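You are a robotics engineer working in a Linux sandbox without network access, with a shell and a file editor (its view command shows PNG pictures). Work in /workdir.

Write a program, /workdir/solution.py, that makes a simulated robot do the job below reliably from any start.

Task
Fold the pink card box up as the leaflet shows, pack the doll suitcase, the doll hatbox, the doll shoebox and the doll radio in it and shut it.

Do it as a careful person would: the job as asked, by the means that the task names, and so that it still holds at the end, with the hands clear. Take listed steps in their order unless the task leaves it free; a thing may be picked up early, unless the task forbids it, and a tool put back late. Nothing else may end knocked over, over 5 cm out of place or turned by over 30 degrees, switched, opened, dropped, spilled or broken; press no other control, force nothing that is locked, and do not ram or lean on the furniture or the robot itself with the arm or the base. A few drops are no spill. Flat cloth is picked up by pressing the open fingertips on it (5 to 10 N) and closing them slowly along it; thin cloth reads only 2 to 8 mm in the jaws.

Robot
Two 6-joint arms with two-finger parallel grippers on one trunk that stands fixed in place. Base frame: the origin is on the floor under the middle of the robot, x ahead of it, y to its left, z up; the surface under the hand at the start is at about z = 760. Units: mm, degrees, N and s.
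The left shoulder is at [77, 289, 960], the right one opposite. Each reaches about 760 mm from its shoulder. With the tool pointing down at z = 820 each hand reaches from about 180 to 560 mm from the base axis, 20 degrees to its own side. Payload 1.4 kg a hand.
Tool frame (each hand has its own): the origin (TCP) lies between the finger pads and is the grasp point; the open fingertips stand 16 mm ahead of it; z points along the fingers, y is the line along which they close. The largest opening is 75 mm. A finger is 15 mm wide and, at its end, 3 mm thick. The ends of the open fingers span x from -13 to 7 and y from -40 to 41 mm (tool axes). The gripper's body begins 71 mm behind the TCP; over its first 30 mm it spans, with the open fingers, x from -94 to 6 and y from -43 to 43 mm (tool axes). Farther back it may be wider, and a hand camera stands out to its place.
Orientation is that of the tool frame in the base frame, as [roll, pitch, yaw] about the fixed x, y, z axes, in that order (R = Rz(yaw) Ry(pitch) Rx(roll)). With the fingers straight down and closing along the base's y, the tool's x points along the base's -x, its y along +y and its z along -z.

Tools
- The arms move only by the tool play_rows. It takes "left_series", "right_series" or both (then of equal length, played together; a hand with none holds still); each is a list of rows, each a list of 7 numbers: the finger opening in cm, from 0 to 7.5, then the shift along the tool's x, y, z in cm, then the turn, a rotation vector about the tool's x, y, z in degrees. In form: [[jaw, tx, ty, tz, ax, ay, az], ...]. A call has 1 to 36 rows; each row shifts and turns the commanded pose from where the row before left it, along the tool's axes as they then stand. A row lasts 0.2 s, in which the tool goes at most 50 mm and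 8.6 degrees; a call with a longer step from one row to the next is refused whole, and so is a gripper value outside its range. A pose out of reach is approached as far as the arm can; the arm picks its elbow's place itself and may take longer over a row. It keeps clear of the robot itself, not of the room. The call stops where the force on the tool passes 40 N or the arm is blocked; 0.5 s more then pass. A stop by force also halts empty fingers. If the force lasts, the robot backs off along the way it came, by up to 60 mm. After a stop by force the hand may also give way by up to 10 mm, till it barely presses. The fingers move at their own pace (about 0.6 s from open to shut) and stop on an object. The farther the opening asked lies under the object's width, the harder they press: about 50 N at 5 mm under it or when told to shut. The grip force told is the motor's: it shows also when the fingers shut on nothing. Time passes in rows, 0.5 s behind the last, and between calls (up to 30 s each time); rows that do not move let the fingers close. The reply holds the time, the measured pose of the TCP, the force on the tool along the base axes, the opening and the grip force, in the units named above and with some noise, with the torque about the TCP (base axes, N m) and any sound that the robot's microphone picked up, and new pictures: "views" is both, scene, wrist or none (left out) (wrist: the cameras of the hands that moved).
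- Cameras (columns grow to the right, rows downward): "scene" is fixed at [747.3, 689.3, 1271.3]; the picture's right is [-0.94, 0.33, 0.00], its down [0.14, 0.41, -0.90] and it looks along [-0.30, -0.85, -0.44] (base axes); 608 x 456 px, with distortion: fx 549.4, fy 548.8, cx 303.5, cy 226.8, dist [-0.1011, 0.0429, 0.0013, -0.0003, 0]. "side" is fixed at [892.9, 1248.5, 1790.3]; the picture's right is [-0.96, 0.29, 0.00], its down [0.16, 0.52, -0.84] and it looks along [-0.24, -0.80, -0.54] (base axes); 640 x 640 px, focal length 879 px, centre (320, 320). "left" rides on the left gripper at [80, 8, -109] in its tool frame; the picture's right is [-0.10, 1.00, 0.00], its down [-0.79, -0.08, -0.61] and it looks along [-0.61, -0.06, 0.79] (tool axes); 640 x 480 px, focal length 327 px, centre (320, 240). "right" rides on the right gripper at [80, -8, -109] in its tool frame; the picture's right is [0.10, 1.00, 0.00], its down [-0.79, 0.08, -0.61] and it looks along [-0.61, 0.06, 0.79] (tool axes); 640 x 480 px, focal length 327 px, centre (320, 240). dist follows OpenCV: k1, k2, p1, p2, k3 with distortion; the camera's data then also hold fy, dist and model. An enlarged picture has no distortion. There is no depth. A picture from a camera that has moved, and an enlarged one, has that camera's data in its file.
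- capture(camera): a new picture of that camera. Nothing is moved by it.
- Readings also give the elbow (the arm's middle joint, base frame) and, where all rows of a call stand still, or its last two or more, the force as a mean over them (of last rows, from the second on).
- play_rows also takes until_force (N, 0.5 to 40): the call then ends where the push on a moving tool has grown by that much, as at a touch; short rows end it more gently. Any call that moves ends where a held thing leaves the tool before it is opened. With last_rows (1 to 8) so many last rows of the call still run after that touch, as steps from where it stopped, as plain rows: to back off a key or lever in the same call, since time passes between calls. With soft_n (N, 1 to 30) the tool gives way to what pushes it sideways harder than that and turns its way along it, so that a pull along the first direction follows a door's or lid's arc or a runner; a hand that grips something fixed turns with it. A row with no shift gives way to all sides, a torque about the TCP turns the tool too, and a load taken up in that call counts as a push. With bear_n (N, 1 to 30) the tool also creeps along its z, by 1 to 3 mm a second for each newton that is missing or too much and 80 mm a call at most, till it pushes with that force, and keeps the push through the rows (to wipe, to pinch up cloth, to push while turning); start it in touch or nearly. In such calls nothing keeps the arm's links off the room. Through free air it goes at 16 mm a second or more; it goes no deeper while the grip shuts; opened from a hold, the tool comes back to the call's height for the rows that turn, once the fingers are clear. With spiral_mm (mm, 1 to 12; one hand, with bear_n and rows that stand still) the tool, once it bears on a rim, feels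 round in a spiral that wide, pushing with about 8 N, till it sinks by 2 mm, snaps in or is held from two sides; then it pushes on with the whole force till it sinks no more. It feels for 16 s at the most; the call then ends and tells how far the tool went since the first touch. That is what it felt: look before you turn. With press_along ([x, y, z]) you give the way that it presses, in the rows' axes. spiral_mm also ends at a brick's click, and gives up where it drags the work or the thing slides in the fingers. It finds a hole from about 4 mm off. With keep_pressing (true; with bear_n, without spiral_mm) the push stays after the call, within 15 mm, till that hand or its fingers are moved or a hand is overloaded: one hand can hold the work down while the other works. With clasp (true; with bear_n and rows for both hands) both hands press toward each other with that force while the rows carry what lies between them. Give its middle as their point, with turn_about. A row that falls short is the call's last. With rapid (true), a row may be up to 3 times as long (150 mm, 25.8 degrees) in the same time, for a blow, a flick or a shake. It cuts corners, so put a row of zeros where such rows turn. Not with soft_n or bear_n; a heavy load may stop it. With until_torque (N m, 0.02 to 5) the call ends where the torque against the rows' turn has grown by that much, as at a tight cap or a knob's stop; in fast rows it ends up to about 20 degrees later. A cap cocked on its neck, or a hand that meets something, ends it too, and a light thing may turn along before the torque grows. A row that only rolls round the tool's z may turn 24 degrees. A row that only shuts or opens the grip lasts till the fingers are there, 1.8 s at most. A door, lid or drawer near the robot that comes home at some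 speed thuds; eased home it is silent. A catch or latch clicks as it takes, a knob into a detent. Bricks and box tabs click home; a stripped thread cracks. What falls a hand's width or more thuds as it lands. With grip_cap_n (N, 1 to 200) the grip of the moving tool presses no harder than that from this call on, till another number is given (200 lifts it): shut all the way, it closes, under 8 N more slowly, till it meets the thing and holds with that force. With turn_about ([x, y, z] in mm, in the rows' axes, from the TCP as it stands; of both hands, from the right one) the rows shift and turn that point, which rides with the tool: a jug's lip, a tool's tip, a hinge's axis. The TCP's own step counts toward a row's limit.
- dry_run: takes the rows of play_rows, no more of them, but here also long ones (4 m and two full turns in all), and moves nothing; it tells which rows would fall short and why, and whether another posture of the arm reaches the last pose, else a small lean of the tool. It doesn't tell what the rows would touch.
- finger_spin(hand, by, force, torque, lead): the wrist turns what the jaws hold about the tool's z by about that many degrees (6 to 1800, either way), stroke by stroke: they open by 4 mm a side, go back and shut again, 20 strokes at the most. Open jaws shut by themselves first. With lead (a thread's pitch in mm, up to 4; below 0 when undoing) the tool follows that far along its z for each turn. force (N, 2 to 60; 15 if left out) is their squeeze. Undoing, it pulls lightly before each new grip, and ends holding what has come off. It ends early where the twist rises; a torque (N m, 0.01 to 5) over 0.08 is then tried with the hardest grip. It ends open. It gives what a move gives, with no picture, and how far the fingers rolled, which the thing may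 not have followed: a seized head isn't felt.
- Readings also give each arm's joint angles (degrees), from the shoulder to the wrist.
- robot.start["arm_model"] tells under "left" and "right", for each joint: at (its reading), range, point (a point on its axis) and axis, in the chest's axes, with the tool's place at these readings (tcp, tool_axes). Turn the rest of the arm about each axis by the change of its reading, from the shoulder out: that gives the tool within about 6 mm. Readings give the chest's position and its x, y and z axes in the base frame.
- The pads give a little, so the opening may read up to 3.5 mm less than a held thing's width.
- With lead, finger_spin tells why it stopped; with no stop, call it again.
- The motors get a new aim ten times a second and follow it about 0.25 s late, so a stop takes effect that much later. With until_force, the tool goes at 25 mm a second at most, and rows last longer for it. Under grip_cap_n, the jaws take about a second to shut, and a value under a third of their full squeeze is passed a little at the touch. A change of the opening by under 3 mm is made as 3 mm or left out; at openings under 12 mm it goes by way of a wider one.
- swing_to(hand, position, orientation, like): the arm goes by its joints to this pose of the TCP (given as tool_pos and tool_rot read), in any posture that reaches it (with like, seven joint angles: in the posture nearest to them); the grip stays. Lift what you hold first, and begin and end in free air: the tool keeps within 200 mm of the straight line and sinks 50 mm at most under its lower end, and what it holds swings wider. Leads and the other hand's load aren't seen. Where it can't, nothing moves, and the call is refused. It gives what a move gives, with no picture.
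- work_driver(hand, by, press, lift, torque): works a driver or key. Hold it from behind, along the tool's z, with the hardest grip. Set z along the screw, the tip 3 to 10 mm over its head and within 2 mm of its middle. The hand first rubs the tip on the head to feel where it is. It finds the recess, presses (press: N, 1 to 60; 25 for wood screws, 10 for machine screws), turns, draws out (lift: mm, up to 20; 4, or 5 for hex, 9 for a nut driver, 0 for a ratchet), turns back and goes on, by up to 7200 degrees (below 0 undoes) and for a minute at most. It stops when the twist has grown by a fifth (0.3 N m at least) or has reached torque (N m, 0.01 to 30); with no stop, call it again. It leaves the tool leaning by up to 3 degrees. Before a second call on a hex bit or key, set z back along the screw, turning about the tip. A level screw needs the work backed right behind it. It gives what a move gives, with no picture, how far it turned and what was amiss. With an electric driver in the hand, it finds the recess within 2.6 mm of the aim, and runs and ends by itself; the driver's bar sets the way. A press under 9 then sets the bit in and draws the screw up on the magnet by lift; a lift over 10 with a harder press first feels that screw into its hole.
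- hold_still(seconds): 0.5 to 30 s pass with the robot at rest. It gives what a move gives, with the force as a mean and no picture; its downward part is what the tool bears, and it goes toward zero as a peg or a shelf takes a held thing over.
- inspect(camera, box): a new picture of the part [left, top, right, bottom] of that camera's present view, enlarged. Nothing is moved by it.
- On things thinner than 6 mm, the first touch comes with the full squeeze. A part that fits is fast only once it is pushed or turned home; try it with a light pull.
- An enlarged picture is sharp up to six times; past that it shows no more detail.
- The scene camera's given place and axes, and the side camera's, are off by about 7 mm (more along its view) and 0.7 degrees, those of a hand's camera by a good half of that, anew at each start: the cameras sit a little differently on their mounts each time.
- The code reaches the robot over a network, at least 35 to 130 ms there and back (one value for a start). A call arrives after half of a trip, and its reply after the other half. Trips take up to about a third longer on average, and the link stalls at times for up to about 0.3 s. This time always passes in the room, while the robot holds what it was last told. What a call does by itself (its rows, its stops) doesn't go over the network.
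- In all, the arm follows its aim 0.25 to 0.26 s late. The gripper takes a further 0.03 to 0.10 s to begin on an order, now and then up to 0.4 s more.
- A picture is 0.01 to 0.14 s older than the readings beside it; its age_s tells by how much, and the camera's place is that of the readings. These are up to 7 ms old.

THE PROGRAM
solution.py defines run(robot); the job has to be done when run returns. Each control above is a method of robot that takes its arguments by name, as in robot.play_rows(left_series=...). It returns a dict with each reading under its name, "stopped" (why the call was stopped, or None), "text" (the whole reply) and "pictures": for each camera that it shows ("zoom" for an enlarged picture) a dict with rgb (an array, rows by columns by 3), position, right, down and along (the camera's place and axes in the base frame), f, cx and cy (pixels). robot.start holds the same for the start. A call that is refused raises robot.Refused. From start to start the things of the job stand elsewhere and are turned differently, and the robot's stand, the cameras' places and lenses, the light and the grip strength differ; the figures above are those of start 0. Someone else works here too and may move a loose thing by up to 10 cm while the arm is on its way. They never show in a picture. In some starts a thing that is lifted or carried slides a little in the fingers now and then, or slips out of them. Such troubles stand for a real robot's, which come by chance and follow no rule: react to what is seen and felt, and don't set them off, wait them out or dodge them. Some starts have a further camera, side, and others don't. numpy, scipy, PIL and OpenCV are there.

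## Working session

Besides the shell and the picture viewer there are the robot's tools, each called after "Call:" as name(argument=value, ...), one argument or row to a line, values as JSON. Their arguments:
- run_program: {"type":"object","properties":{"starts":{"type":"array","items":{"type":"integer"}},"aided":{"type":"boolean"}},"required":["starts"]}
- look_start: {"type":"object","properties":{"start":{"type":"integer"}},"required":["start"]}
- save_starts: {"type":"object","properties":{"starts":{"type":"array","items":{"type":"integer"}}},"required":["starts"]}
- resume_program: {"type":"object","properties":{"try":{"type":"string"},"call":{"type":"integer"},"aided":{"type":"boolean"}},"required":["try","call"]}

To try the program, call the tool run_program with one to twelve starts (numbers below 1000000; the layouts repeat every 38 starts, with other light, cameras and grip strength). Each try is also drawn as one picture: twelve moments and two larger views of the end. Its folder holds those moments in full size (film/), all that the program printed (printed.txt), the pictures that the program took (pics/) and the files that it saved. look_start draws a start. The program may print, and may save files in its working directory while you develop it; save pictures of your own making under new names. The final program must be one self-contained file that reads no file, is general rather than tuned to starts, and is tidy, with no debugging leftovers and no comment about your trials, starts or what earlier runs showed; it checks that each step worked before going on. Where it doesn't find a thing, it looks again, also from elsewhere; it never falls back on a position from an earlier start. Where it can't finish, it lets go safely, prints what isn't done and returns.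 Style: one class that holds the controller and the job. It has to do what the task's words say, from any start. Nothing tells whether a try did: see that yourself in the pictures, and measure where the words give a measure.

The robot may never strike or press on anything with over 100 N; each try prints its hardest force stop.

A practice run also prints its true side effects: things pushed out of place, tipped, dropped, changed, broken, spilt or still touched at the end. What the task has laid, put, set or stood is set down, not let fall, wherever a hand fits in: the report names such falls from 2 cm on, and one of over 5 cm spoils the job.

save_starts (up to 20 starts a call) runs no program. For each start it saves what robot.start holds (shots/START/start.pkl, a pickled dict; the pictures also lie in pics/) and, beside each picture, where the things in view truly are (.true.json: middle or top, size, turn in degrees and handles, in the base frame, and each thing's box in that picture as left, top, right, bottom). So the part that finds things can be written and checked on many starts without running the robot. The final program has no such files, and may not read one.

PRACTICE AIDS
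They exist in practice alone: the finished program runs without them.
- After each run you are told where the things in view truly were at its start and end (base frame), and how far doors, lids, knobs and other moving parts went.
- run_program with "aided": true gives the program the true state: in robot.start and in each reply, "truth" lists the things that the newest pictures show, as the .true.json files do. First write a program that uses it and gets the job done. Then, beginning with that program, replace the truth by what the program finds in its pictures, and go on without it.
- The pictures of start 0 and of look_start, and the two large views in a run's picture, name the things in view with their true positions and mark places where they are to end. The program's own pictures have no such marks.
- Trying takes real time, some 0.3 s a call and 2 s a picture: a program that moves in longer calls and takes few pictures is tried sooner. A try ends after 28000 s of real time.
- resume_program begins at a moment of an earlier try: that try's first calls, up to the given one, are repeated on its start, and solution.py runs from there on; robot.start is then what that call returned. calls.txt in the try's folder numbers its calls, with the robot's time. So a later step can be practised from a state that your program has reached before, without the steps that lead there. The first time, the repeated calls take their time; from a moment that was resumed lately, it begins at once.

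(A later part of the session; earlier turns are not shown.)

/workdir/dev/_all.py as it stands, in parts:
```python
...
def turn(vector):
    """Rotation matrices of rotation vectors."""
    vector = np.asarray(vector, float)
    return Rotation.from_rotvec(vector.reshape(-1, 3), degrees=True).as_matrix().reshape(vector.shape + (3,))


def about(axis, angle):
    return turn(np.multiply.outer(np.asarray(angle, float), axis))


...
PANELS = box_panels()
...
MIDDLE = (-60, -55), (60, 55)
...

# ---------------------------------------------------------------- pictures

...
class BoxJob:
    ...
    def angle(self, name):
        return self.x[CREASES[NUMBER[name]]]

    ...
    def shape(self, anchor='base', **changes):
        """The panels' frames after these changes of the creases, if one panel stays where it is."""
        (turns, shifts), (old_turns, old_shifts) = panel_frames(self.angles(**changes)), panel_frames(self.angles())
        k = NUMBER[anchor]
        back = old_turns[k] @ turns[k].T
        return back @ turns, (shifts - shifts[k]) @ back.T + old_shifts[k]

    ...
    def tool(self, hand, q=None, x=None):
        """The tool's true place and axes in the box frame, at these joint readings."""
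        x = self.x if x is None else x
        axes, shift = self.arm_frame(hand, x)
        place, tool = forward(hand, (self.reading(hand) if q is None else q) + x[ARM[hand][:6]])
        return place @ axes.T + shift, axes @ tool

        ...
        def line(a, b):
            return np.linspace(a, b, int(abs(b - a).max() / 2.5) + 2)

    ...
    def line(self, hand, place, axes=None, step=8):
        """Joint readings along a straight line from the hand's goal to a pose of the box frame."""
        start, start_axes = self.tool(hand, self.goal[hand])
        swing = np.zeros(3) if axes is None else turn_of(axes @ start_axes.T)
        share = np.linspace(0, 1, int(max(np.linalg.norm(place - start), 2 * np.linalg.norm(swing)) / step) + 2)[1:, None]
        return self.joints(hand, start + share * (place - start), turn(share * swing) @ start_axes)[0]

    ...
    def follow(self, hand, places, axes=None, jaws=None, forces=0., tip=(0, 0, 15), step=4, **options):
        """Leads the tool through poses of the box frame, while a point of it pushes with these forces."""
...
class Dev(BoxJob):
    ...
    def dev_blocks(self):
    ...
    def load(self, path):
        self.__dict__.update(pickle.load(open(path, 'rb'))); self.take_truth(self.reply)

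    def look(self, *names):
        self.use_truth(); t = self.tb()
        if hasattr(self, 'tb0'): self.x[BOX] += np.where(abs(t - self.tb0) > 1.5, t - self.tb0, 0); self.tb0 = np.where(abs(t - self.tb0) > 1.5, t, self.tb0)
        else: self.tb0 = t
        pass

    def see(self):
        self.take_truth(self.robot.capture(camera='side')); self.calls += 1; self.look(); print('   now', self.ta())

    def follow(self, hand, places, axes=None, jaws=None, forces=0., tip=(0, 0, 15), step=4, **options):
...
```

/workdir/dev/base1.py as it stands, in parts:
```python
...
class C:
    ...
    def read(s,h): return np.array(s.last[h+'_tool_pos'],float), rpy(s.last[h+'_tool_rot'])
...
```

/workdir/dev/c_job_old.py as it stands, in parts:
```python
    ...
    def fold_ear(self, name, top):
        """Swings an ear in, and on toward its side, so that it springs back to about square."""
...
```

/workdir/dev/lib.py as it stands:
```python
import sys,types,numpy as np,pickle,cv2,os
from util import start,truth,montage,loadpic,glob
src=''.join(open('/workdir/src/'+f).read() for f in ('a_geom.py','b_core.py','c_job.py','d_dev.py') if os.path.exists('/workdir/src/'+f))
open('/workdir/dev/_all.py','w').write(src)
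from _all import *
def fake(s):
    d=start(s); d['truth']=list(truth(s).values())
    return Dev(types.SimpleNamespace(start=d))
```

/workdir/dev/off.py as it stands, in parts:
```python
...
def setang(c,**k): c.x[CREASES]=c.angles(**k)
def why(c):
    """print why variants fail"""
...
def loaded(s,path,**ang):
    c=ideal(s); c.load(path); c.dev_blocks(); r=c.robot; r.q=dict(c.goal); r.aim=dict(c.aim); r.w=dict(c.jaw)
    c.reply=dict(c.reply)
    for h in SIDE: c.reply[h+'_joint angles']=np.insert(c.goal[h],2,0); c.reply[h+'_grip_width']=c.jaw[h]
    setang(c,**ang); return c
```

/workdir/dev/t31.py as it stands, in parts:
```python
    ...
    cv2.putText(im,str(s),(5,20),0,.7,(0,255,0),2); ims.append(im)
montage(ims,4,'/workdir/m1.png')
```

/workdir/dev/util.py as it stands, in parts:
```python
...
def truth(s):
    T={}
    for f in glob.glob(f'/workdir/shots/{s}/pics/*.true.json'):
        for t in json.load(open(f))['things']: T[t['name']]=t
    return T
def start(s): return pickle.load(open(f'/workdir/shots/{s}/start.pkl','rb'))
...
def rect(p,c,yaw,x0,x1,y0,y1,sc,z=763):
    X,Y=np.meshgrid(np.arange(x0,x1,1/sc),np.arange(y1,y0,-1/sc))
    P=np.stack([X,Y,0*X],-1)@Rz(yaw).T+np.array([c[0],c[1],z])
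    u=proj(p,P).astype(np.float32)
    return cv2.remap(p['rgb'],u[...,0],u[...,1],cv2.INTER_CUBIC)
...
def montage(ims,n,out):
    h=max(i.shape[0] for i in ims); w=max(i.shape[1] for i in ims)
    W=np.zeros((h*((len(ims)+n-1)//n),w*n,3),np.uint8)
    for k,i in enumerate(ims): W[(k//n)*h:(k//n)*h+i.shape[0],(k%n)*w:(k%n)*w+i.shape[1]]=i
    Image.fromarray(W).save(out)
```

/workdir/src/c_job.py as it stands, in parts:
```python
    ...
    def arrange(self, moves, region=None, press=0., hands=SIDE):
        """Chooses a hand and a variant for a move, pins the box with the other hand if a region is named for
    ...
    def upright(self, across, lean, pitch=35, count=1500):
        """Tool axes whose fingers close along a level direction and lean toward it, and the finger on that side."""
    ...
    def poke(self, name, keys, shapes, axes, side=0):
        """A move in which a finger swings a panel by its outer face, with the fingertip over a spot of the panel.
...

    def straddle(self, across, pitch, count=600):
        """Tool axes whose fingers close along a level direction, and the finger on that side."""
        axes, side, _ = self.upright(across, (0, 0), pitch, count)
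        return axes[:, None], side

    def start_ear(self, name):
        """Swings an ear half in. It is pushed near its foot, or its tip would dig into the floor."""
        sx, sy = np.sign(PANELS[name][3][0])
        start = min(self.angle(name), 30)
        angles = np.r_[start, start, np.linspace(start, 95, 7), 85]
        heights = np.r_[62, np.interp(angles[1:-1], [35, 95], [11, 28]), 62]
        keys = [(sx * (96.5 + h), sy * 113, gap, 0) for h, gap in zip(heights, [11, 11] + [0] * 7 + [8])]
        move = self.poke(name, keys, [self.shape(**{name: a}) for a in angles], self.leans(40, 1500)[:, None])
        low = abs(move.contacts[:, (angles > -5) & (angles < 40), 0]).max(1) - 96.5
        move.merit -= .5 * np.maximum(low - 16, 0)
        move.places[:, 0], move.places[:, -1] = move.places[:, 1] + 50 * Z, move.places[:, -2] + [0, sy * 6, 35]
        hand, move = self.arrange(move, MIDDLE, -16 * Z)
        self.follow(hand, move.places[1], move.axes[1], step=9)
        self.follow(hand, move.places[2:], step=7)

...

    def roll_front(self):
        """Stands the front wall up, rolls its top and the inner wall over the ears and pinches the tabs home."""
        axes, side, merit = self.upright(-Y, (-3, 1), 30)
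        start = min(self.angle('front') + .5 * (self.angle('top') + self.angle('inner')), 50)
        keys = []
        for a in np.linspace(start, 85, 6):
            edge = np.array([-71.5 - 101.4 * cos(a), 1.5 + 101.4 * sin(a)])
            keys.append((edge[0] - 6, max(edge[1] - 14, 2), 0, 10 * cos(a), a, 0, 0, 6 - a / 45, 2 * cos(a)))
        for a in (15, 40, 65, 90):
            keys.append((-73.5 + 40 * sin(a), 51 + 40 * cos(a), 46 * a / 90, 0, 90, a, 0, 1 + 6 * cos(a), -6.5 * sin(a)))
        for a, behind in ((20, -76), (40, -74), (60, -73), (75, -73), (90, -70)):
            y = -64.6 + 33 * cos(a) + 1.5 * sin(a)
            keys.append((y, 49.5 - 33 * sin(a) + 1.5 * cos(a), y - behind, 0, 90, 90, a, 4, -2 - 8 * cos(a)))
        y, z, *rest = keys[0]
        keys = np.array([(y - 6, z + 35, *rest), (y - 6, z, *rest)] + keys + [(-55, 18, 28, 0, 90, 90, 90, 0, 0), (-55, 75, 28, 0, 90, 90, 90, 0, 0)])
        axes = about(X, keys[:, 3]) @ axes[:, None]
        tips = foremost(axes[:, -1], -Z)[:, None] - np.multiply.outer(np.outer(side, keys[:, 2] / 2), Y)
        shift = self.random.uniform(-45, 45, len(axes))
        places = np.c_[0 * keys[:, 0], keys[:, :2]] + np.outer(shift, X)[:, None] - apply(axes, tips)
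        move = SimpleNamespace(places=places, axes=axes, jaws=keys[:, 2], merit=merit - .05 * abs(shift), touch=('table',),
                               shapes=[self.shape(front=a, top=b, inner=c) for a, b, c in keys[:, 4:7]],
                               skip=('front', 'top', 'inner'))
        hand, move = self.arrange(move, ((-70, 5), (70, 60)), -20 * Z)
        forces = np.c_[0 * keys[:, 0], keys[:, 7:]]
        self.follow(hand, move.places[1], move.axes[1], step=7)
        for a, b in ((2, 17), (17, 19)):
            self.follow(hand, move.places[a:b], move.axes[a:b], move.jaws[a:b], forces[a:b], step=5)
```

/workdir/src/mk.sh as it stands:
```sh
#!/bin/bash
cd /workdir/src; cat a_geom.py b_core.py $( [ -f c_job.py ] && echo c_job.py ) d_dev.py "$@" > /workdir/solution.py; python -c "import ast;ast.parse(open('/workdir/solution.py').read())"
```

Call:
resume_program(
  try="034_start25",
  call=87,
  aided=true,
)

```text
start 25: the program ran to its end; ended at 334 s after 44 calls; force stops 0; side effects: gift is still touched; picture: runs/035_start25/film.png
truly, at the start (base frame, mm): pink card box middle [397.0, -119.0, 761.0], turned -125.0 degrees; doll suitcase middle [655.0, 205.0, 773.0], turned 163.0 degrees; pink card box inside top [399.0, -120.0, 763.0], turned -125.0 degrees; doll hatbox middle [569.0, 235.0, 773.0], turned 159.0 degrees; doll shoebox middle [624.0, 125.0, 773.0], turned 152.0 degrees; doll radio middle [539.0, 158.0, 772.0], turned 165.0 degrees; pink card box inner wall middle [275.0, -32.0, 761.0], turned to 0.0 degrees (shut 90.0, open 0.0); pink card box wall top middle [297.0, -48.0, 761.0], turned to -0.0 degrees (shut 90.0, open 0.0); pink card box front wall middle [319.0, -64.0, 761.0], turned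 to -0.0 degrees (shut 90.0, open 0.0); pink card box right front ear middle [248.0, -161.0, 761.0], turned to -0.0 degrees (shut 90.0, open 0.0); pink card box right side middle [328.0, -217.0, 761.0], turned to 0.0 degrees (shut 90.0, open 0.0); pink card box left front ear middle [387.0, 36.0, 761.0], turned to -0.0 degrees (shut 90.0, open 0.0); pink card box left side middle [467.0, -20.0, 761.0], turned to 0.0 degrees (shut 90.0, open 0.0); pink card box back wall middle [476.0, -174.0, 761.0], turned to -0.0 degrees (shut 90.0, open 0.0); pink card box right back ear middle [406.0, -272.0, 761.0], turned to 0.0 degrees (shut 90.0, open 0.0); small white tray middle [597.0, 180.0, 765.0], turned 159.0 degrees
truly, at the end (base frame, mm): pink card box middle [398.0, -118.0, 761.0], turned -125.0 degrees; doll suitcase middle [655.0, 205.0, 773.0], turned 163.0 degrees; pink card box inside top [399.0, -119.0, 763.0], turned -125.0 degrees; doll hatbox middle [569.0, 235.0, 773.0], turned 159.0 degrees; doll shoebox middle [624.0, 125.0, 773.0], turned 152.0 degrees; doll radio middle [539.0, 158.0, 772.0], turned 165.0 degrees; pink card box right side middle [341.0, -200.0, 786.0], turned to 83.6 degrees (shut 90.0, open 0.0); pink card box left side middle [452.0, -40.0, 786.0], turned to 93.1 degrees (shut 90.0, open 0.0); pink card box back wall middle [476.0, -173.0, 761.0], turned to 0.0 degrees (shut 90.0, open 0.0); pink card box right back ear middle [402.0, -265.0, 783.0], turned to -43.5 degrees (shut 90.0, open 0.0); pink card box right front ear middle [256.0, -165.0, 783.0], turned to -43.3 degrees (shut 90.0, open 0.0); pink card box left back ear middle [535.0, -76.0, 786.0], turned to -43.1 degrees (shut 90.0, open 0.0); pink card box front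 wall middle [319.0, -64.0, 762.0], turned to 0.0 degrees (shut 90.0, open 0.0); pink card box left front ear middle [390.0, 27.0, 787.0], turned to -43.0 degrees (shut 90.0, open 0.0); pink card box wall top middle [297.0, -48.0, 762.0], turned to -0.0 degrees (shut 90.0, open 0.0); pink card box lid middle [551.0, -225.0, 762.0], turned to -0.0 degrees (shut 90.0, open 0.0)
truly, parts that move: pink card box inner wall turns from 90 (shut) to 0 (open) degrees: 0 at the start, 0 to 0 on the way, -0 at the end; pink card box wall top turns from 90 (shut) to 0 (open) degrees: -0 at the start, -0 to -0 on the way, -0 at the end; pink card box front wall turns from 90 (shut) to 0 (open) degrees: -0 at the start, -0 to 0.1 on the way, 0 at the end; pink card box right front ear turns from 90 (shut) to 0 (open) degrees: -0 at the start, -78.8 to -0 on the way, -43.3 at the end; pink card box right side turns from 90 (shut) to 0 (open) degrees: 0 at the start, 0 to 162.2 on the way, 83.6 at the end; pink card box left front ear turns from 90 (shut) to 0 (open) degrees: -0 at the start, -78.9 to 0.1 on the way, -43 at the end; pink card box left side turns from 90 (shut) to 0 (open) degrees: 0 at the start, 0 to 161.8 on the way, 93.1 at the end; pink card box back wall turns from 90 (shut) to 0 (open) degrees: -0 at the start, -0 to -0 on the way, 0 at the end
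[99.3 -4.7 86.5] [[ 0.  -1.  -0.1]
 [-1.  -0.  -0.1]
 [ 0.1  0.1 -1. ]] left
26 pushed 87.9 rest 87.9 earR=-44 rearR=-44
29 pushed 85.2 rest 85.2 earR=-44 rearR=-44
32 pushed 83.2 rest 83.2 earR=-44 rearR=-44
36 pushed 83.2 rest 83.2 earR=-44 rearR=-44
42 pushed 83.1 rest 83.2 earR=-43 rearR=-44
-26 pushed 94.1 rest 93.6 earR=-43 rearR=-44
-30 pushed 99.4 rest 93.6 earR=-43 rearR=-44
-36 pushed 105.8 rest 93.6 earR=-43 rearR=-44
-44 pushed 115.4 rest 93.6 earR=-43 rearR=-44
29 pushed 83.6 rest 83.6 earR=-43 rearR=-44
```

```bash
cd /workdir; cd src; python - <<'E'
s=open('c_job.py').read()
a=s.index("    def start_ear(self"); b=s.index("    def roll_front")
new='''    def fold_ear(self, name):
        """Swings an ear in and pinches it flat on its side, so that it springs back to square."""
        (sx, sy), wall, start = np.sign(PANELS[name][3][0]), PANELS[name][0], min(self.angle(name), 70)
        angles = np.r_[start, start, [a for a in (-20, 5, 30, 55, 80, 105, 130, 155, 180) if a > start], 130, 85, 85]
        gaps = np.r_[12, 12, np.zeros(len(angles) - 6), -2, 0, 6, 6]
        behind = np.r_[np.interp(angles[:-3], [30, 55, 80, 180], [-40, -5, 12, 0]), 5, 12, 12]
        keys = [(sx * np.interp(a, [30, 105], [124, 130]), sy * np.interp(a, [30, 105], [118, 103]), *key)
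                for a, *key in zip(angles, gaps, behind)]
        shapes = [self.shape(**{name: a, wall: np.interp(a, [30, 105], [86, 92])}) for a in angles]
        move = self.poke(name, keys, shapes, *self.straddle(-sx * X, 45))
        move.places[:, [0, -1]] += 40 * Z
        move.touch = (wall,)
        hand, move = self.arrange(move, MIDDLE, -16 * Z)
        self.follow(hand, move.places[1], move.axes[1], move.openings[1], step=9)
        self.follow(hand, move.places[2:-3], jaws=move.openings[2:-3], step=6)
        self.follow(hand, move.places[-3:], jaws=move.openings[-3:], step=9)

'''
open('c_job.py','w').write(s[:a]+new+s[b:])
E
cat > e7.py <<'E'


def run(robot):
    c = Dev(robot); c.load('/workdir/runs/034_start25/sides.pkl'); c.dev_blocks(); c.look()
    h = 'right'; p0, R = c.tool(h, c.goal[h])
    c.follow(h, [[95, p0[1], p0[2]], [95, p0[1], 52], [128, p0[1], 52], [110, p0[1], 90]], jaws=50, step=7); c.see()
    for name in ('earR', 'rearR'):
        c.split = ('fold_ear',)
        c.fold_ear(name); c.see()
E
cd ../dev; cat > t32.py <<'E'
from off import *
c=loaded(25,'/workdir/runs/034_start25/sides.pkl'); why(c)
f=c.follow
def fo(hand,places,axes=None,jaws=None,*a,**k):
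    if np.ndim(places)>1 and len(places)>2: print(np.c_[places,np.broadcast_to(0 if jaws is None else jaws,len(places))].round(0).tolist())
    return f(hand,places,axes,jaws,*a,**k)
for name in ('earR','rearR', 'earL','rearL'):
    c.follow=fo if name=='earR' else f
    c.fold_ear(name); setang(c,**{name:92,'side'+name[-1]:91})
E
python t32.py
```

```text
  opt left 0 reach 106 / 600 best []
     key 0 {'beam': (31.6, 0.37)}
     key 1 {'beam': (-8.4, 0.0)}
     key 2 {'beam': (-6.6, 0.0)}
     key 3 {'beam': (-5.1, 0.0)}
     key 4 {'beam': (-3.9, 0.0)}
     key 5 {'beam': (-1.8, 0.0)}
     key 6 {'beam': (-0.7, 0.0)}
     key 7 {'beam': (2.3, 0.02)}
     key 8 {'beam': (9.4, 0.08)}
     key 9 {'beam': (15.8, 0.17)}
     key 10 {'beam': (16.1, 0.17)}
     key 11 {'beam': (9.5, 0.08)}
     key 12 {'beam': (-0.6, 0.0)}
  opt right 24 reach 455 / 600 best [3.4]
  opt left 60 reach 610 / 2500 best [11.4]
   arranged right q [ 24.6   6.3 142.8  30.1  93.6  59. ] lean 6 at [148.4 -90.1  40.9] hold (array([-44.5,  27. ,   3. ]), 36) 1s
[[123.0, -113.0, 43.0, 0.0], [104.0, -120.0, 44.0, 0.0], [89.0, -121.0, 45.0, 0.0], [83.0, -110.0, 47.0, 23.0], [85.0, -95.0, 48.0, 49.0], [82.0, -74.0, 49.0, 48.0], [82.0, -56.0, 49.0, 42.0], [87.0, -41.0, 50.0, 26.0], [96.0, -34.0, 50.0, 1.0]]
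[[82.0, -56.0, 49.0, 41.0], [85.0, -97.0, 49.0, 50.0], [85.0, -97.0, 89.0, 50.0]]
  opt left 0 reach 0 / 600 best []
     room per key [-13.  -8. -15. -13. -10.   2.  16.  36.  53.  62.  63.  53.  13.   8.]
  opt right 24 reach 214 / 600 best [4.5]
  opt left 60 reach 595 / 2500 best [11.4]
   arranged right q [ -3.3  32.7 105.6  44.   88.3  31.2] lean 0 at [148.8  89.7  40.9] hold (array([-44.5,  27. ,   3. ]), 36) 1s
  opt left 24 reach 138 / 600 best [3.3]
  opt right 60 reach 1195 / 2500 best [4.2]
  opt right 24 reach 368 / 600 best [2.7]
  opt left 60 reach 603 / 2500 best [3.7]
   arranged left q [34.4 35.6 99.6 26.  87.   0.1] lean 19 at [-149.3  -92.9   40.3] hold (array([ 25.5, -29. ,   3. ]), 17) 2s
  opt left 7 reach 32 / 600 best [-3.]
     key 2 {'sideL': (4.0, 0.38), 'earL': (12.3, 0.44)}
     key 3 {'sideL': (-0.4, 0.22)}
     key 4 {'sideL': (2.0, 0.31)}
     key 5 {'sideL': (5.0, 0.38), 'earL': (11.9, 0.44)}
     key 6 {'sideL': (5.0, 0.34), 'earL': (6.1, 0.31)}
     key 7 {'sideL': (6.1, 0.41), 'earL': (7.1, 0.31)}
     key 12 {'sideL': (5.2, 0.38), 'earL': (6.8, 0.31)}
  opt right 60 reach 1159 / 2500 best [11.4]
  opt right 19 reach 44 / 600 best [-0.8]
  opt left 60 reach 624 / 2500 best [3.5]
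   arranged left q [34.8 60.7 58.9 24.  87.1  0.7] lean 36 at [-146.8   82.4   38.5] hold (array([ 40.5, -43. ,   3. ]), 18) 2s
```

```bash
cd /workdir/src; ./mk.sh e7.py
```

```text
(no output)
```

Call:
resume_program(
  try="034_start25",
  call=87,
  aided=true,
)

```text
start 25: the program ran to its end; ended at 318 s after 33 calls; force stops 0; side effects: gift is still touched; picture: runs/036_start25/film.png
truly, at the start (base frame, mm): pink card box middle [397.0, -119.0, 761.0], turned -125.0 degrees; doll suitcase middle [655.0, 205.0, 773.0], turned 163.0 degrees; pink card box inside top [399.0, -120.0, 763.0], turned -125.0 degrees; doll hatbox middle [569.0, 235.0, 773.0], turned 159.0 degrees; doll shoebox middle [624.0, 125.0, 773.0], turned 152.0 degrees; doll radio middle [539.0, 158.0, 772.0], turned 165.0 degrees; pink card box inner wall middle [275.0, -32.0, 761.0], turned to 0.0 degrees (shut 90.0, open 0.0); pink card box wall top middle [297.0, -48.0, 761.0], turned to -0.0 degrees (shut 90.0, open 0.0); pink card box front wall middle [319.0, -64.0, 761.0], turned to -0.0 degrees (shut 90.0, open 0.0); pink card box right front ear middle [248.0, -161.0, 761.0], turned to -0.0 degrees (shut 90.0, open 0.0); pink card box right side middle [328.0, -217.0, 761.0], turned to 0.0 degrees (shut 90.0, open 0.0); pink card box left front ear middle [387.0, 36.0, 761.0], turned to -0.0 degrees (shut 90.0, open 0.0); pink card box left side middle [467.0, -20.0, 761.0], turned to 0.0 degrees (shut 90.0, open 0.0); pink card box back wall middle [476.0, -174.0, 761.0], turned to -0.0 degrees (shut 90.0, open 0.0); pink card box right back ear middle [406.0, -272.0, 761.0], turned to 0.0 degrees (shut 90.0, open 0.0); small white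 tray middle [597.0, 180.0, 765.0], turned 159.0 degrees
truly, at the end (base frame, mm): pink card box middle [400.0, -121.0, 761.0], turned -124.0 degrees; doll suitcase middle [655.0, 205.0, 773.0], turned 163.0 degrees; pink card box inside top [401.0, -122.0, 763.0], turned -124.0 degrees; doll hatbox middle [569.0, 235.0, 773.0], turned 159.0 degrees; doll shoebox middle [624.0, 125.0, 773.0], turned 152.0 degrees; doll radio middle [539.0, 158.0, 772.0], turned 165.0 degrees; pink card box left side middle [453.0, -41.0, 786.0], turned to 93.1 degrees (shut 90.0, open 0.0); pink card box right back ear middle [417.0, -219.0, 788.0], turned to 89.2 degrees (shut 90.0, open 0.0); pink card box back wall middle [480.0, -174.0, 761.0], turned to 0.0 degrees (shut 90.0, open 0.0); pink card box left back ear middle [536.0, -75.0, 786.0], turned to -43.1 degrees (shut 90.0, open 0.0); pink card box right side middle [345.0, -203.0, 786.0], turned to 84.0 degrees (shut 90.0, open 0.0); pink card box front wall middle [320.0, -68.0, 762.0], turned to 0.1 degrees (shut 90.0, open 0.0); pink card box left front ear middle [389.0, 25.0, 787.0], turned to -43.0 degrees (shut 90.0, open 0.0); pink card box right lid wing middle [497.0, -317.0, 762.0], turned to 0.0 degrees (shut 90.0, open 0.0); pink card box wall top middle [297.0, -53.0, 762.0], turned to -0.0 degrees (shut 90.0, open 0.0); pink card box lid middle [555.0, -224.0, 762.0], turned to 0.1 degrees (shut 90.0, open 0.0)
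truly, parts that move: pink card box inner wall turns from 90 (shut) to 0 (open) degrees: 0 at the start, 0 to 1.8 on the way, 1 at the end; pink card box wall top turns from 90 (shut) to 0 (open) degrees: -0 at the start, -0 to 1.1 on the way, -0 at the end; pink card box front wall turns from 90 (shut) to 0 (open) degrees: -0 at the start, -3.8 to 0.1 on the way, 0.1 at the end; pink card box right front ear turns from 90 (shut) to 0 (open) degrees: -0 at the start, -43.5 to 15.2 on the way, 0.6 at the end; pink card box right side turns from 90 (shut) to 0 (open) degrees: 0 at the start, 0 to 134.9 on the way, 84 at the end; pink card box left front ear turns from 90 (shut) to 0 (open) degrees: -0 at the start, -43.1 to -0 on the way, -43 at the end; pink card box left side turns from 90 (shut) to 0 (open) degrees: 0 at the start, 0 to 93.1 on the way, 93.1 at the end; pink card box back wall turns from 90 (shut) to 0 (open) degrees: -0 at the start, -0 to 1 on the way, 0 at the end
26
 96   key 3 tip [  99.7 -116.4   31.4] err [17.  -8.3 -1. ] F [ 2.6 -2.6 -0.4] w 22.9 sideR=99 earR=15  t=284/29
 97   key 4 tip [ 106.2 -113.    33.2] err [ 20.9 -19.9  -0.4] F [ 2.5 -3.6  1. ] w 49.0 front=-4 top=1 inner=2 back=1 sideR=108  t=285/32
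 98   key 5 tip [ 108.5 -102.9   35.6] err [ 26.5 -30.7   1.3] F [ 2.5 -7.6  3.4] w 48.8   t=286/35
 99   key 6 tip [109.  -86.8  37.5] err [ 26.9 -32.6   3.2] F [ 3.6 -6.5  3.5] w 41.2   t=288/38
100   key 7 tip [109.2 -77.6  38.1] err [ 22.2 -38.4   3.3] F [ 2.7 -9.2  2.5] w 25.6 front=-1 sideR=100 box [ 400. -120. -124.] t=289/40
101   key 8 tip [ 98.3 -37.8  35.6] err [ 2.2 -4.9  0.1] F [-1.5  0.1 -0.5] w 0.0 front=0 top=0 back=0 sideR=97 earR=2  t=290/43
102   key 0 tip [ 92.2 -51.2  34.6] err [10.6  3.   0.2] F [2.7 0.4 1.3] w 39.8 sideR=135 earR=-1  t=292/45
103   key 1 tip [ 98.1 -84.1  35.1] err [13.2 11.6  1.4] F [2.5 2.9 2.8] w 50.2   t=294/49
104   key 2 tip [ 87.5 -92.5  74.2] err [2.6 3.2 0.5] F [ 0.9 -0.5 -0.2] w 50.6 sideR=94 earR=1  t=295/51
   now 
   arranged right q [ -3.6  33.3 104.7  44.4  88.3  30.9] lean 0 at [148.8  89.8  40.9] hold (array([-44.5,  27. ,   3. ]), 36) 7s
107 r fold_ear tip [149.9  89.8  25.9] err [ 1.1  0.1 -0. ] F [-0.4  0.7  0.9] w 0.0   t=301/62
108   key 0 tip [125.  114.5  29.5] err [2.3 1.5 1.7] F [ 1.8 -1.2  0.2] w 0.0 rearR=-33  t=302/65
109   key 1 tip [104.  120.6  30.7] err [2.8 1.5 1.5] F [ 2.1 -2.9  0.4] w 0.0 rearR=-10  t=304/68
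110   key 2 tip [ 82.9 118.1  31.1] err [1.7 1.6 0.4] F [ 2.4 -1.5  0.1] w 0.0 rearR=16  t=305/71
111   key 3 tip [ 85.5 114.9  32.4] err [ 5.5 12.9 -0.1] F [-1.5  4.7 -0.5] w 28.3 rearR=31  t=306/73
112   key 4 tip [82.9 93.1 33. ] err [-1.5  9.5 -0.5] F [-1.2  2.2  0.3] w 51.1 sideR=92 rearR=66  t=308/76
113   key 5 tip [81.2 75.7 33.8] err [-1.8  8.8 -0.5] F [-1.2  2.8 -0.2] w 45.4 sideR=90 rearR=92  t=309/79
114   key 6 tip [82.9 59.7 33.2] err [-0.9  8.2 -1.2] F [-0.7  2.7  0.5] w 38.3 sideR=88 rearR=120  t=310/81
115   key 7 tip [88.  46.7 33.7] err [-0.4  7.3 -1.2] F [-1.2  1.9  0.1] w 22.5 sideR=87 rearR=148  t=312/85
116   key 8 tip [94.  44.7 34.5] err [-2.1 10.4 -1. ] F [-1.1  2.9  0.3] w 6.1 sideR=89 rearR=172  t=313/87
117   key 0 tip [85.  55.7 36.2] err [1.6 4.3 1.7] F [ 0.6 -1.7  0.5] w 36.7 sideR=84 rearR=125  t=314/89
118   key 1 tip [86.8 87.4 33.8] err [2.5 1.5 0.1] F [ 1.7 -1.5  0.3] w 51.3 rearR=89  t=316/92
119   key 2 tip [86.6 86.6 72.4] err [ 2.2  0.7 -1.2] F [-1.   0.4 -2. ] w 51.3   t=317/94
   now
```

```bash
cd /workdir; cd dev; cat util.py | head -50; cat > t34.py <<'E'
from lib import *
names=set()
for s in range(38): names|=set(truth(s))
print(names)
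for s in range(38):
    T=truth(s); b=T['pink card box']; t=T.get('small white tray')
    print(s,b['centre'][:2],b['yaw'],t and (t['centre'],t['yaw'],t.get('size')))
E
python t34.py
```

```text
import json,glob,pickle,numpy as np,cv2
from PIL import Image
def truth(s):
    T={}
    for f in glob.glob(f'/workdir/shots/{s}/pics/*.true.json'):
        for t in json.load(open(f))['things']: T[t['name']]=t
    return T
def start(s): return pickle.load(open(f'/workdir/shots/{s}/start.pkl','rb'))
def Rz(a):
    a=np.radians(a); return np.array([[np.cos(a),-np.sin(a),0],[np.sin(a),np.cos(a),0],[0,0,1]])
def proj(p,P):
    R=np.array([p['right'],p['down'],p['along']],float)
    q=(np.asarray(P,float)-np.array(p['position']))@R.T
    x=q[...,0]/q[...,2]; y=q[...,1]/q[...,2]
    if 'dist' in p:
        k1,k2,p1,p2,k3=p['dist']; r2=x*x+y*y; g=1+k1*r2+k2*r2*r2+k3*r2**3
        x,y=x*g+2*p1*x*y+p2*(r2+2*x*x), y*g+p1*(r2+2*y*y)+2*p2*x*y
    u=np.stack([p['f']*x+p['cx'],p.get('fy',p['f'])*y+p['cy']],-1)
    u[q[...,2]<=0]=-1e4
    return u
def rect(p,c,yaw,x0,x1,y0,y1,sc,z=763):
    X,Y=np.meshgrid(np.arange(x0,x1,1/sc),np.arange(y1,y0,-1/sc))
    P=np.stack([X,Y,0*X],-1)@Rz(yaw).T+np.array([c[0],c[1],z])
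    u=proj(p,P).astype(np.float32)
    return cv2.remap(p['rgb'],u[...,0],u[...,1],cv2.INTER_CUBIC)
def loadpic(path):
    p=json.load(open(path[:-4]+'.json')); p['rgb']=np.array(Image.open(path).convert('RGB')); return p
def montage(ims,n,out):
    h=max(i.shape[0] for i in ims); w=max(i.shape[1] for i in ims)
    W=np.zeros((h*((len(ims)+n-1)//n),w*n,3),np.uint8)
    for k,i in enumerate(ims): W[(k//n)*h:(k//n)*h+i.shape[0],(k%n)*w:(k%n)*w+i.shape[1]]=i
    Image.fromarray(W).save(out)
{'pink card box inside', 'pink card box right lid wing', 'pink card box left lid wing', 'pink card box left back ear', 'pink card box right side', 'pink card box right back ear', 'pink card box lid flap', 'pink card box left side', 'doll suitcase', 'twist tie', 'small white tray', 'doll shoebox', 'pink card box', 'doll radio', 'pink card box right front ear', 'pink card box left front ear', 'pink card box lid', 'pink card box inner wall', 'doll hatbox', 'pink card box front wall', 'pink card box wall top', 'pink card box back wall'}
0 [411.0, -192.0] -137.0 None
1 [334.0, -171.0] -148.0 None
2 [350.0, -290.0] -108.0 None
3 [504.0, -202.0] -94.0 ([447.0, 138.0, 765.0], 56.0, [200.0, 180.0, 10.0])
4 [373.0, -109.0] -152.0 None
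5 [416.0, -180.0] -61.0 None
6 [282.0, -190.0] -137.0 None
7 [313.0, -193.0] -148.0 None
8 [286.0, -273.0] -123.0 None
9 [283.0, -105.0] -130.0 None
10 [468.0, -182.0] -91.0 ([458.0, 156.0, 765.0], 101.0, [200.0, 180.0, 10.0])
11 [263.0, -173.0] -161.0 None
12 [400.0, -126.0] -142.0 None
13 [301.0, -158.0] -128.0 None
14 [317.0, -146.0] -124.0 None
15 [370.0, -212.0] -112.0 None
16 [486.0, -212.0] -103.0 ([505.0, 190.0, 765.0], -162.0, [200.0, 180.0, 10.0])
17 [260.0, -195.0] -134.0 None
18 [280.0, -192.0] -135.0 None
19 [339.0, -216.0] -120.0 None
20 [492.0, -173.0] -115.0 ([462.0, 132.0, 765.0], 9.0, [200.0, 180.0, 10.0])
21 [315.0, -245.0] -159.0 None
22 [421.0, -183.0] -120.0 None
23 [280.0, -190.0] -115.0 None
24 [368.0, -271.0] -128.0 None
25 [397.0, -119.0] -125.0 ([597.0, 180.0, 765.0], 159.0, [200.0, 180.0, 10.0])
26 [280.0, -182.0] -124.0 None
27 [437.0, -169.0] -111.0 None
28 [363.0, -168.0] -147.0 None
29 [470.0, -185.0] -109.0 ([444.0, 148.0, 765.0], -64.0, [200.0, 180.0, 10.0])
30 [444.0, -160.0] -127.0 None
31 [358.0, -167.0] -118.0 None
32 [381.0, -39.0] -135.0 None
33 [340.0, -101.0] -162.0 None
34 [370.0, -38.0] -139.0 None
35 [376.0, -203.0] -151.0 None
36 [443.0, -229.0] -67.0 None
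37 [338.0, -160.0] -134.0 None
```

```bash
cd /workdir/dev; cat > t35.py <<'E'
from lib import *
from util import rect
import sys
ims=[]
for s in map(int,sys.argv[1:]):
    d=start(s); T=truth(s); b=T['pink card box']; c=np.array(b['centre'][:2])
    sc=.45; x0,x1,y0,y1=-520,400,-260,480
    im=rect(d['pictures']['side'],c,-135,x0,x1,y0,y1,sc,761).copy()
    im=np.clip(im*(200/np.percentile(im,90)),0,255).astype(np.uint8)
    Rt=about(Z,-135)[:2,:2]
    def px(p):
        u=(np.array(p)-c)@Rt; return (int((u[0]-x0)*sc),int((y1-u[1])*sc))
    R=about(Z,b['yaw'])[:2,:2]
    for n,(_,_,_,o,_) in PANELS.items():
        cv2.polylines(im,[np.array([px(R@p+c) for p in o])],True,(255,255,0),1)
    cv2.line(im,px((181,520)),px((181,-720)),(0,255,255),1)
    for y in (300,-300): cv2.circle(im,px((60,y)),5,(0,255,0),-1)
    for u in range(-500,400,100):
        for v in range(-200,480,100): cv2.circle(im,px(Rt@[u,v]+c),1,(0,0,255),-1)
    if 'twist tie' in T: cv2.circle(im,px(T['twist tie']['centre'][:2]),4,(255,0,0),1); print(s,T['twist tie'])
    cv2.putText(im,str(s),(5,20),0,.7,(0,255,0),2); ims.append(im)
montage(ims,4,'/workdir/m1.png')
E
python t35.py 6 8 9 11 13 14 17 18 23 26 7 21
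```

```text
11 {'name': 'twist tie', 'centre': [474.0, -173.0, 764.0], 'size': [48.0, 38.0, 8.0], 'yaw': -135.0, 'tilt': 0, 'foot_top_z': [760.0, 768.0]}
17 {'name': 'twist tie', 'centre': [510.0, -138.0, 764.0], 'size': [48.0, 38.0, 8.0], 'yaw': -135.0, 'tilt': 0, 'foot_top_z': [760.0, 768.0]}
```

View /workdir/m1.png

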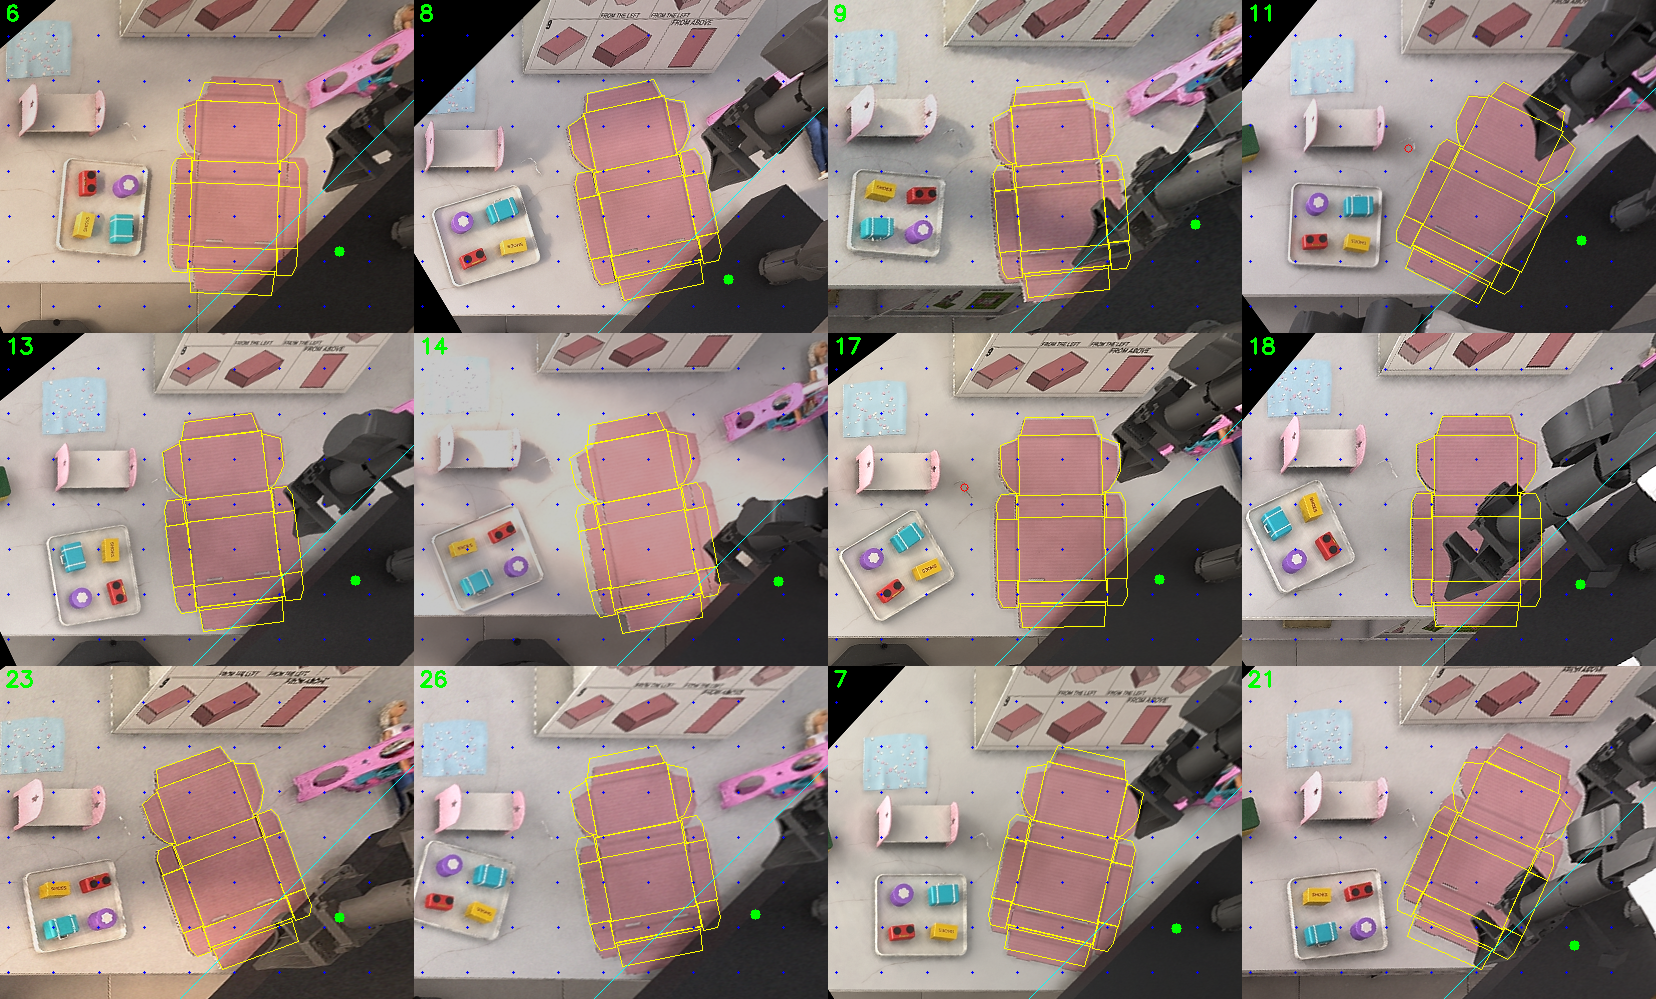

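```bash
cd /workdir/src; python - <<'E'
s=open('c_job.py').read()
a=s.index("    def straddle(self"); b=s.index("    def roll_front")
new='''    def fold_ear(self, name):
        """Swings an ear in and pinches it flat on its side, so that it springs back to square. At first it is pushed
        near its foot, or the side would tip in and the ear's corner catch on the floor."""
        (sx, sy), wall, start = np.sign(PANELS[name][3][0]), PANELS[name][0], min(self.angle(name), 70)
        angles = np.r_[start, start, [a for a in (-20, 0, 18, 36, 58, 80, 105, 130, 155, 180) if a > start], 130, 85, 85]
        gaps = np.r_[12, 12, np.zeros(len(angles) - 6), -6, 0, 6, 6]
        behind = np.r_[np.interp(angles[:-3], [36, 58, 80, 180], [-50, -15, 12, -4]), 3, 10, 10]
        heights = np.interp(angles, [36, 70], [17 if sy < 0 else 26, 33])
        radii = np.interp(angles, [36, 105], [48 if sy < 0 else 45, 35])
        axes, side, _ = self.upright(-sx * X, (0, 0), 45, 3000)
        twist = self.random.uniform(-1, 1, (len(axes), 3)) * [20, 25, 60]
        axes = turn(twist[:, None] * np.interp(angles, [36, 80], [1, 0])[:, None]) @ axes[:, None]
        shapes = [self.shape(**{name: a, wall: np.interp(a, [30, 105], [88, 92])}) for a in angles]
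        move = self.poke(name, np.c_[sx * (96.5 + heights), sy * (68.3 + radii), gaps, behind], shapes, axes, side)
        high, far = (abs(move.contacts[..., :2]) - [96.5, 68.3]).T
        tipping = (high / np.maximum(far, 1))[(angles >= 0) & (angles < 40)].max(0, initial=0)
        move.merit -= (20 if sy < 0 else 5) * np.maximum(tipping - .4, 0) + .02 * np.linalg.norm(twist, axis=1)
        move.places[:, [0, -1]] += np.outer(72 - heights[[0, -1]], Z)
        move.touch, move.tipping = (wall,), tipping
        hand, move = self.arrange(move, MIDDLE, -16 * Z)
        print(move.tipping)
        self.follow(hand, move.places[1], move.axes[1], move.openings[1], step=9)
        self.follow(hand, move.places[2:-3], move.axes[2:-3], move.openings[2:-3], step=6)
        self.follow(hand, move.places[-3:], move.axes[-3:], move.openings[-3:], step=9)

'''
open('c_job.py','w').write(s[:a]+new+s[b:])
E
cd ../dev; python t32.py | grep -v "key "
```

```text
  opt left 0 reach 411 / 3000 best []
  opt right 12 reach 1701 / 3000 best [-8.7]
  opt left 60 reach 616 / 2500 best [11.4]
   arranged right q [ 11.9   3.7 153.7  18.8  79.5  86.3] lean 11 at [147.4 -88.5  32. ] hold (array([-44.5,  27. ,   3. ]), 36) 2s
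0.8133687124925778
[[124.0, -110.0, 33.0, 0.0], [107.0, -115.0, 33.0, 0.0], [92.0, -115.0, 34.0, 0.0], [77.0, -109.0, 34.0, 0.0], [77.0, -109.0, 44.0, 14.0], [85.0, -91.0, 49.0, 50.0], [81.0, -74.0, 49.0, 47.0], [81.0, -56.0, 49.0, 39.0], [86.0, -41.0, 49.0, 23.0], [99.0, -35.0, 50.0, 0.0]]
[[81.0, -56.0, 49.0, 38.0], [83.0, -93.0, 49.0, 48.0], [83.0, -93.0, 88.0, 48.0]]
  opt left 0 reach 3 / 3000 best []
  opt right 24 reach 1029 / 3000 best [1.6]
  opt left 60 reach 592 / 2500 best [11.4]
   arranged right q [-11.2  36.5 103.9  45.9  71.6  29.9] lean 17 at [148.6  88.8  40.5] hold (array([-44.5,  27. ,   3. ]), 36) 1s
0.6942530735862137
  opt left 24 reach 654 / 3000 best [2.1]
  opt right 60 reach 1144 / 2500 best [4.2]
  opt right 24 reach 681 / 3000 best [-4.1]
  opt left 60 reach 630 / 2500 best [4.1]
   arranged left q [26.2 46.7 84.4 44.3 75.3 41.7] lean 13 at [-147.5  -91.3   31.9] hold (array([ 4.4, 54.1,  3. ]), 14) 3s
0.35324755140106057
  opt left 18 reach 104 / 3000 best [-4.1]
  opt right 60 reach 1167 / 2500 best [11.4]
  opt right 24 reach 260 / 3000 best [-1.5]
  opt left 60 reach 658 / 2500 best [4.]
   arranged left q [33.5 59.  63.2 21.4 88.5 34.8] lean 36 at [-139.5   81.7   38.9] hold (array([ 37. , -31.2,   3. ]), 21) 2s
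1.469554786288113
```

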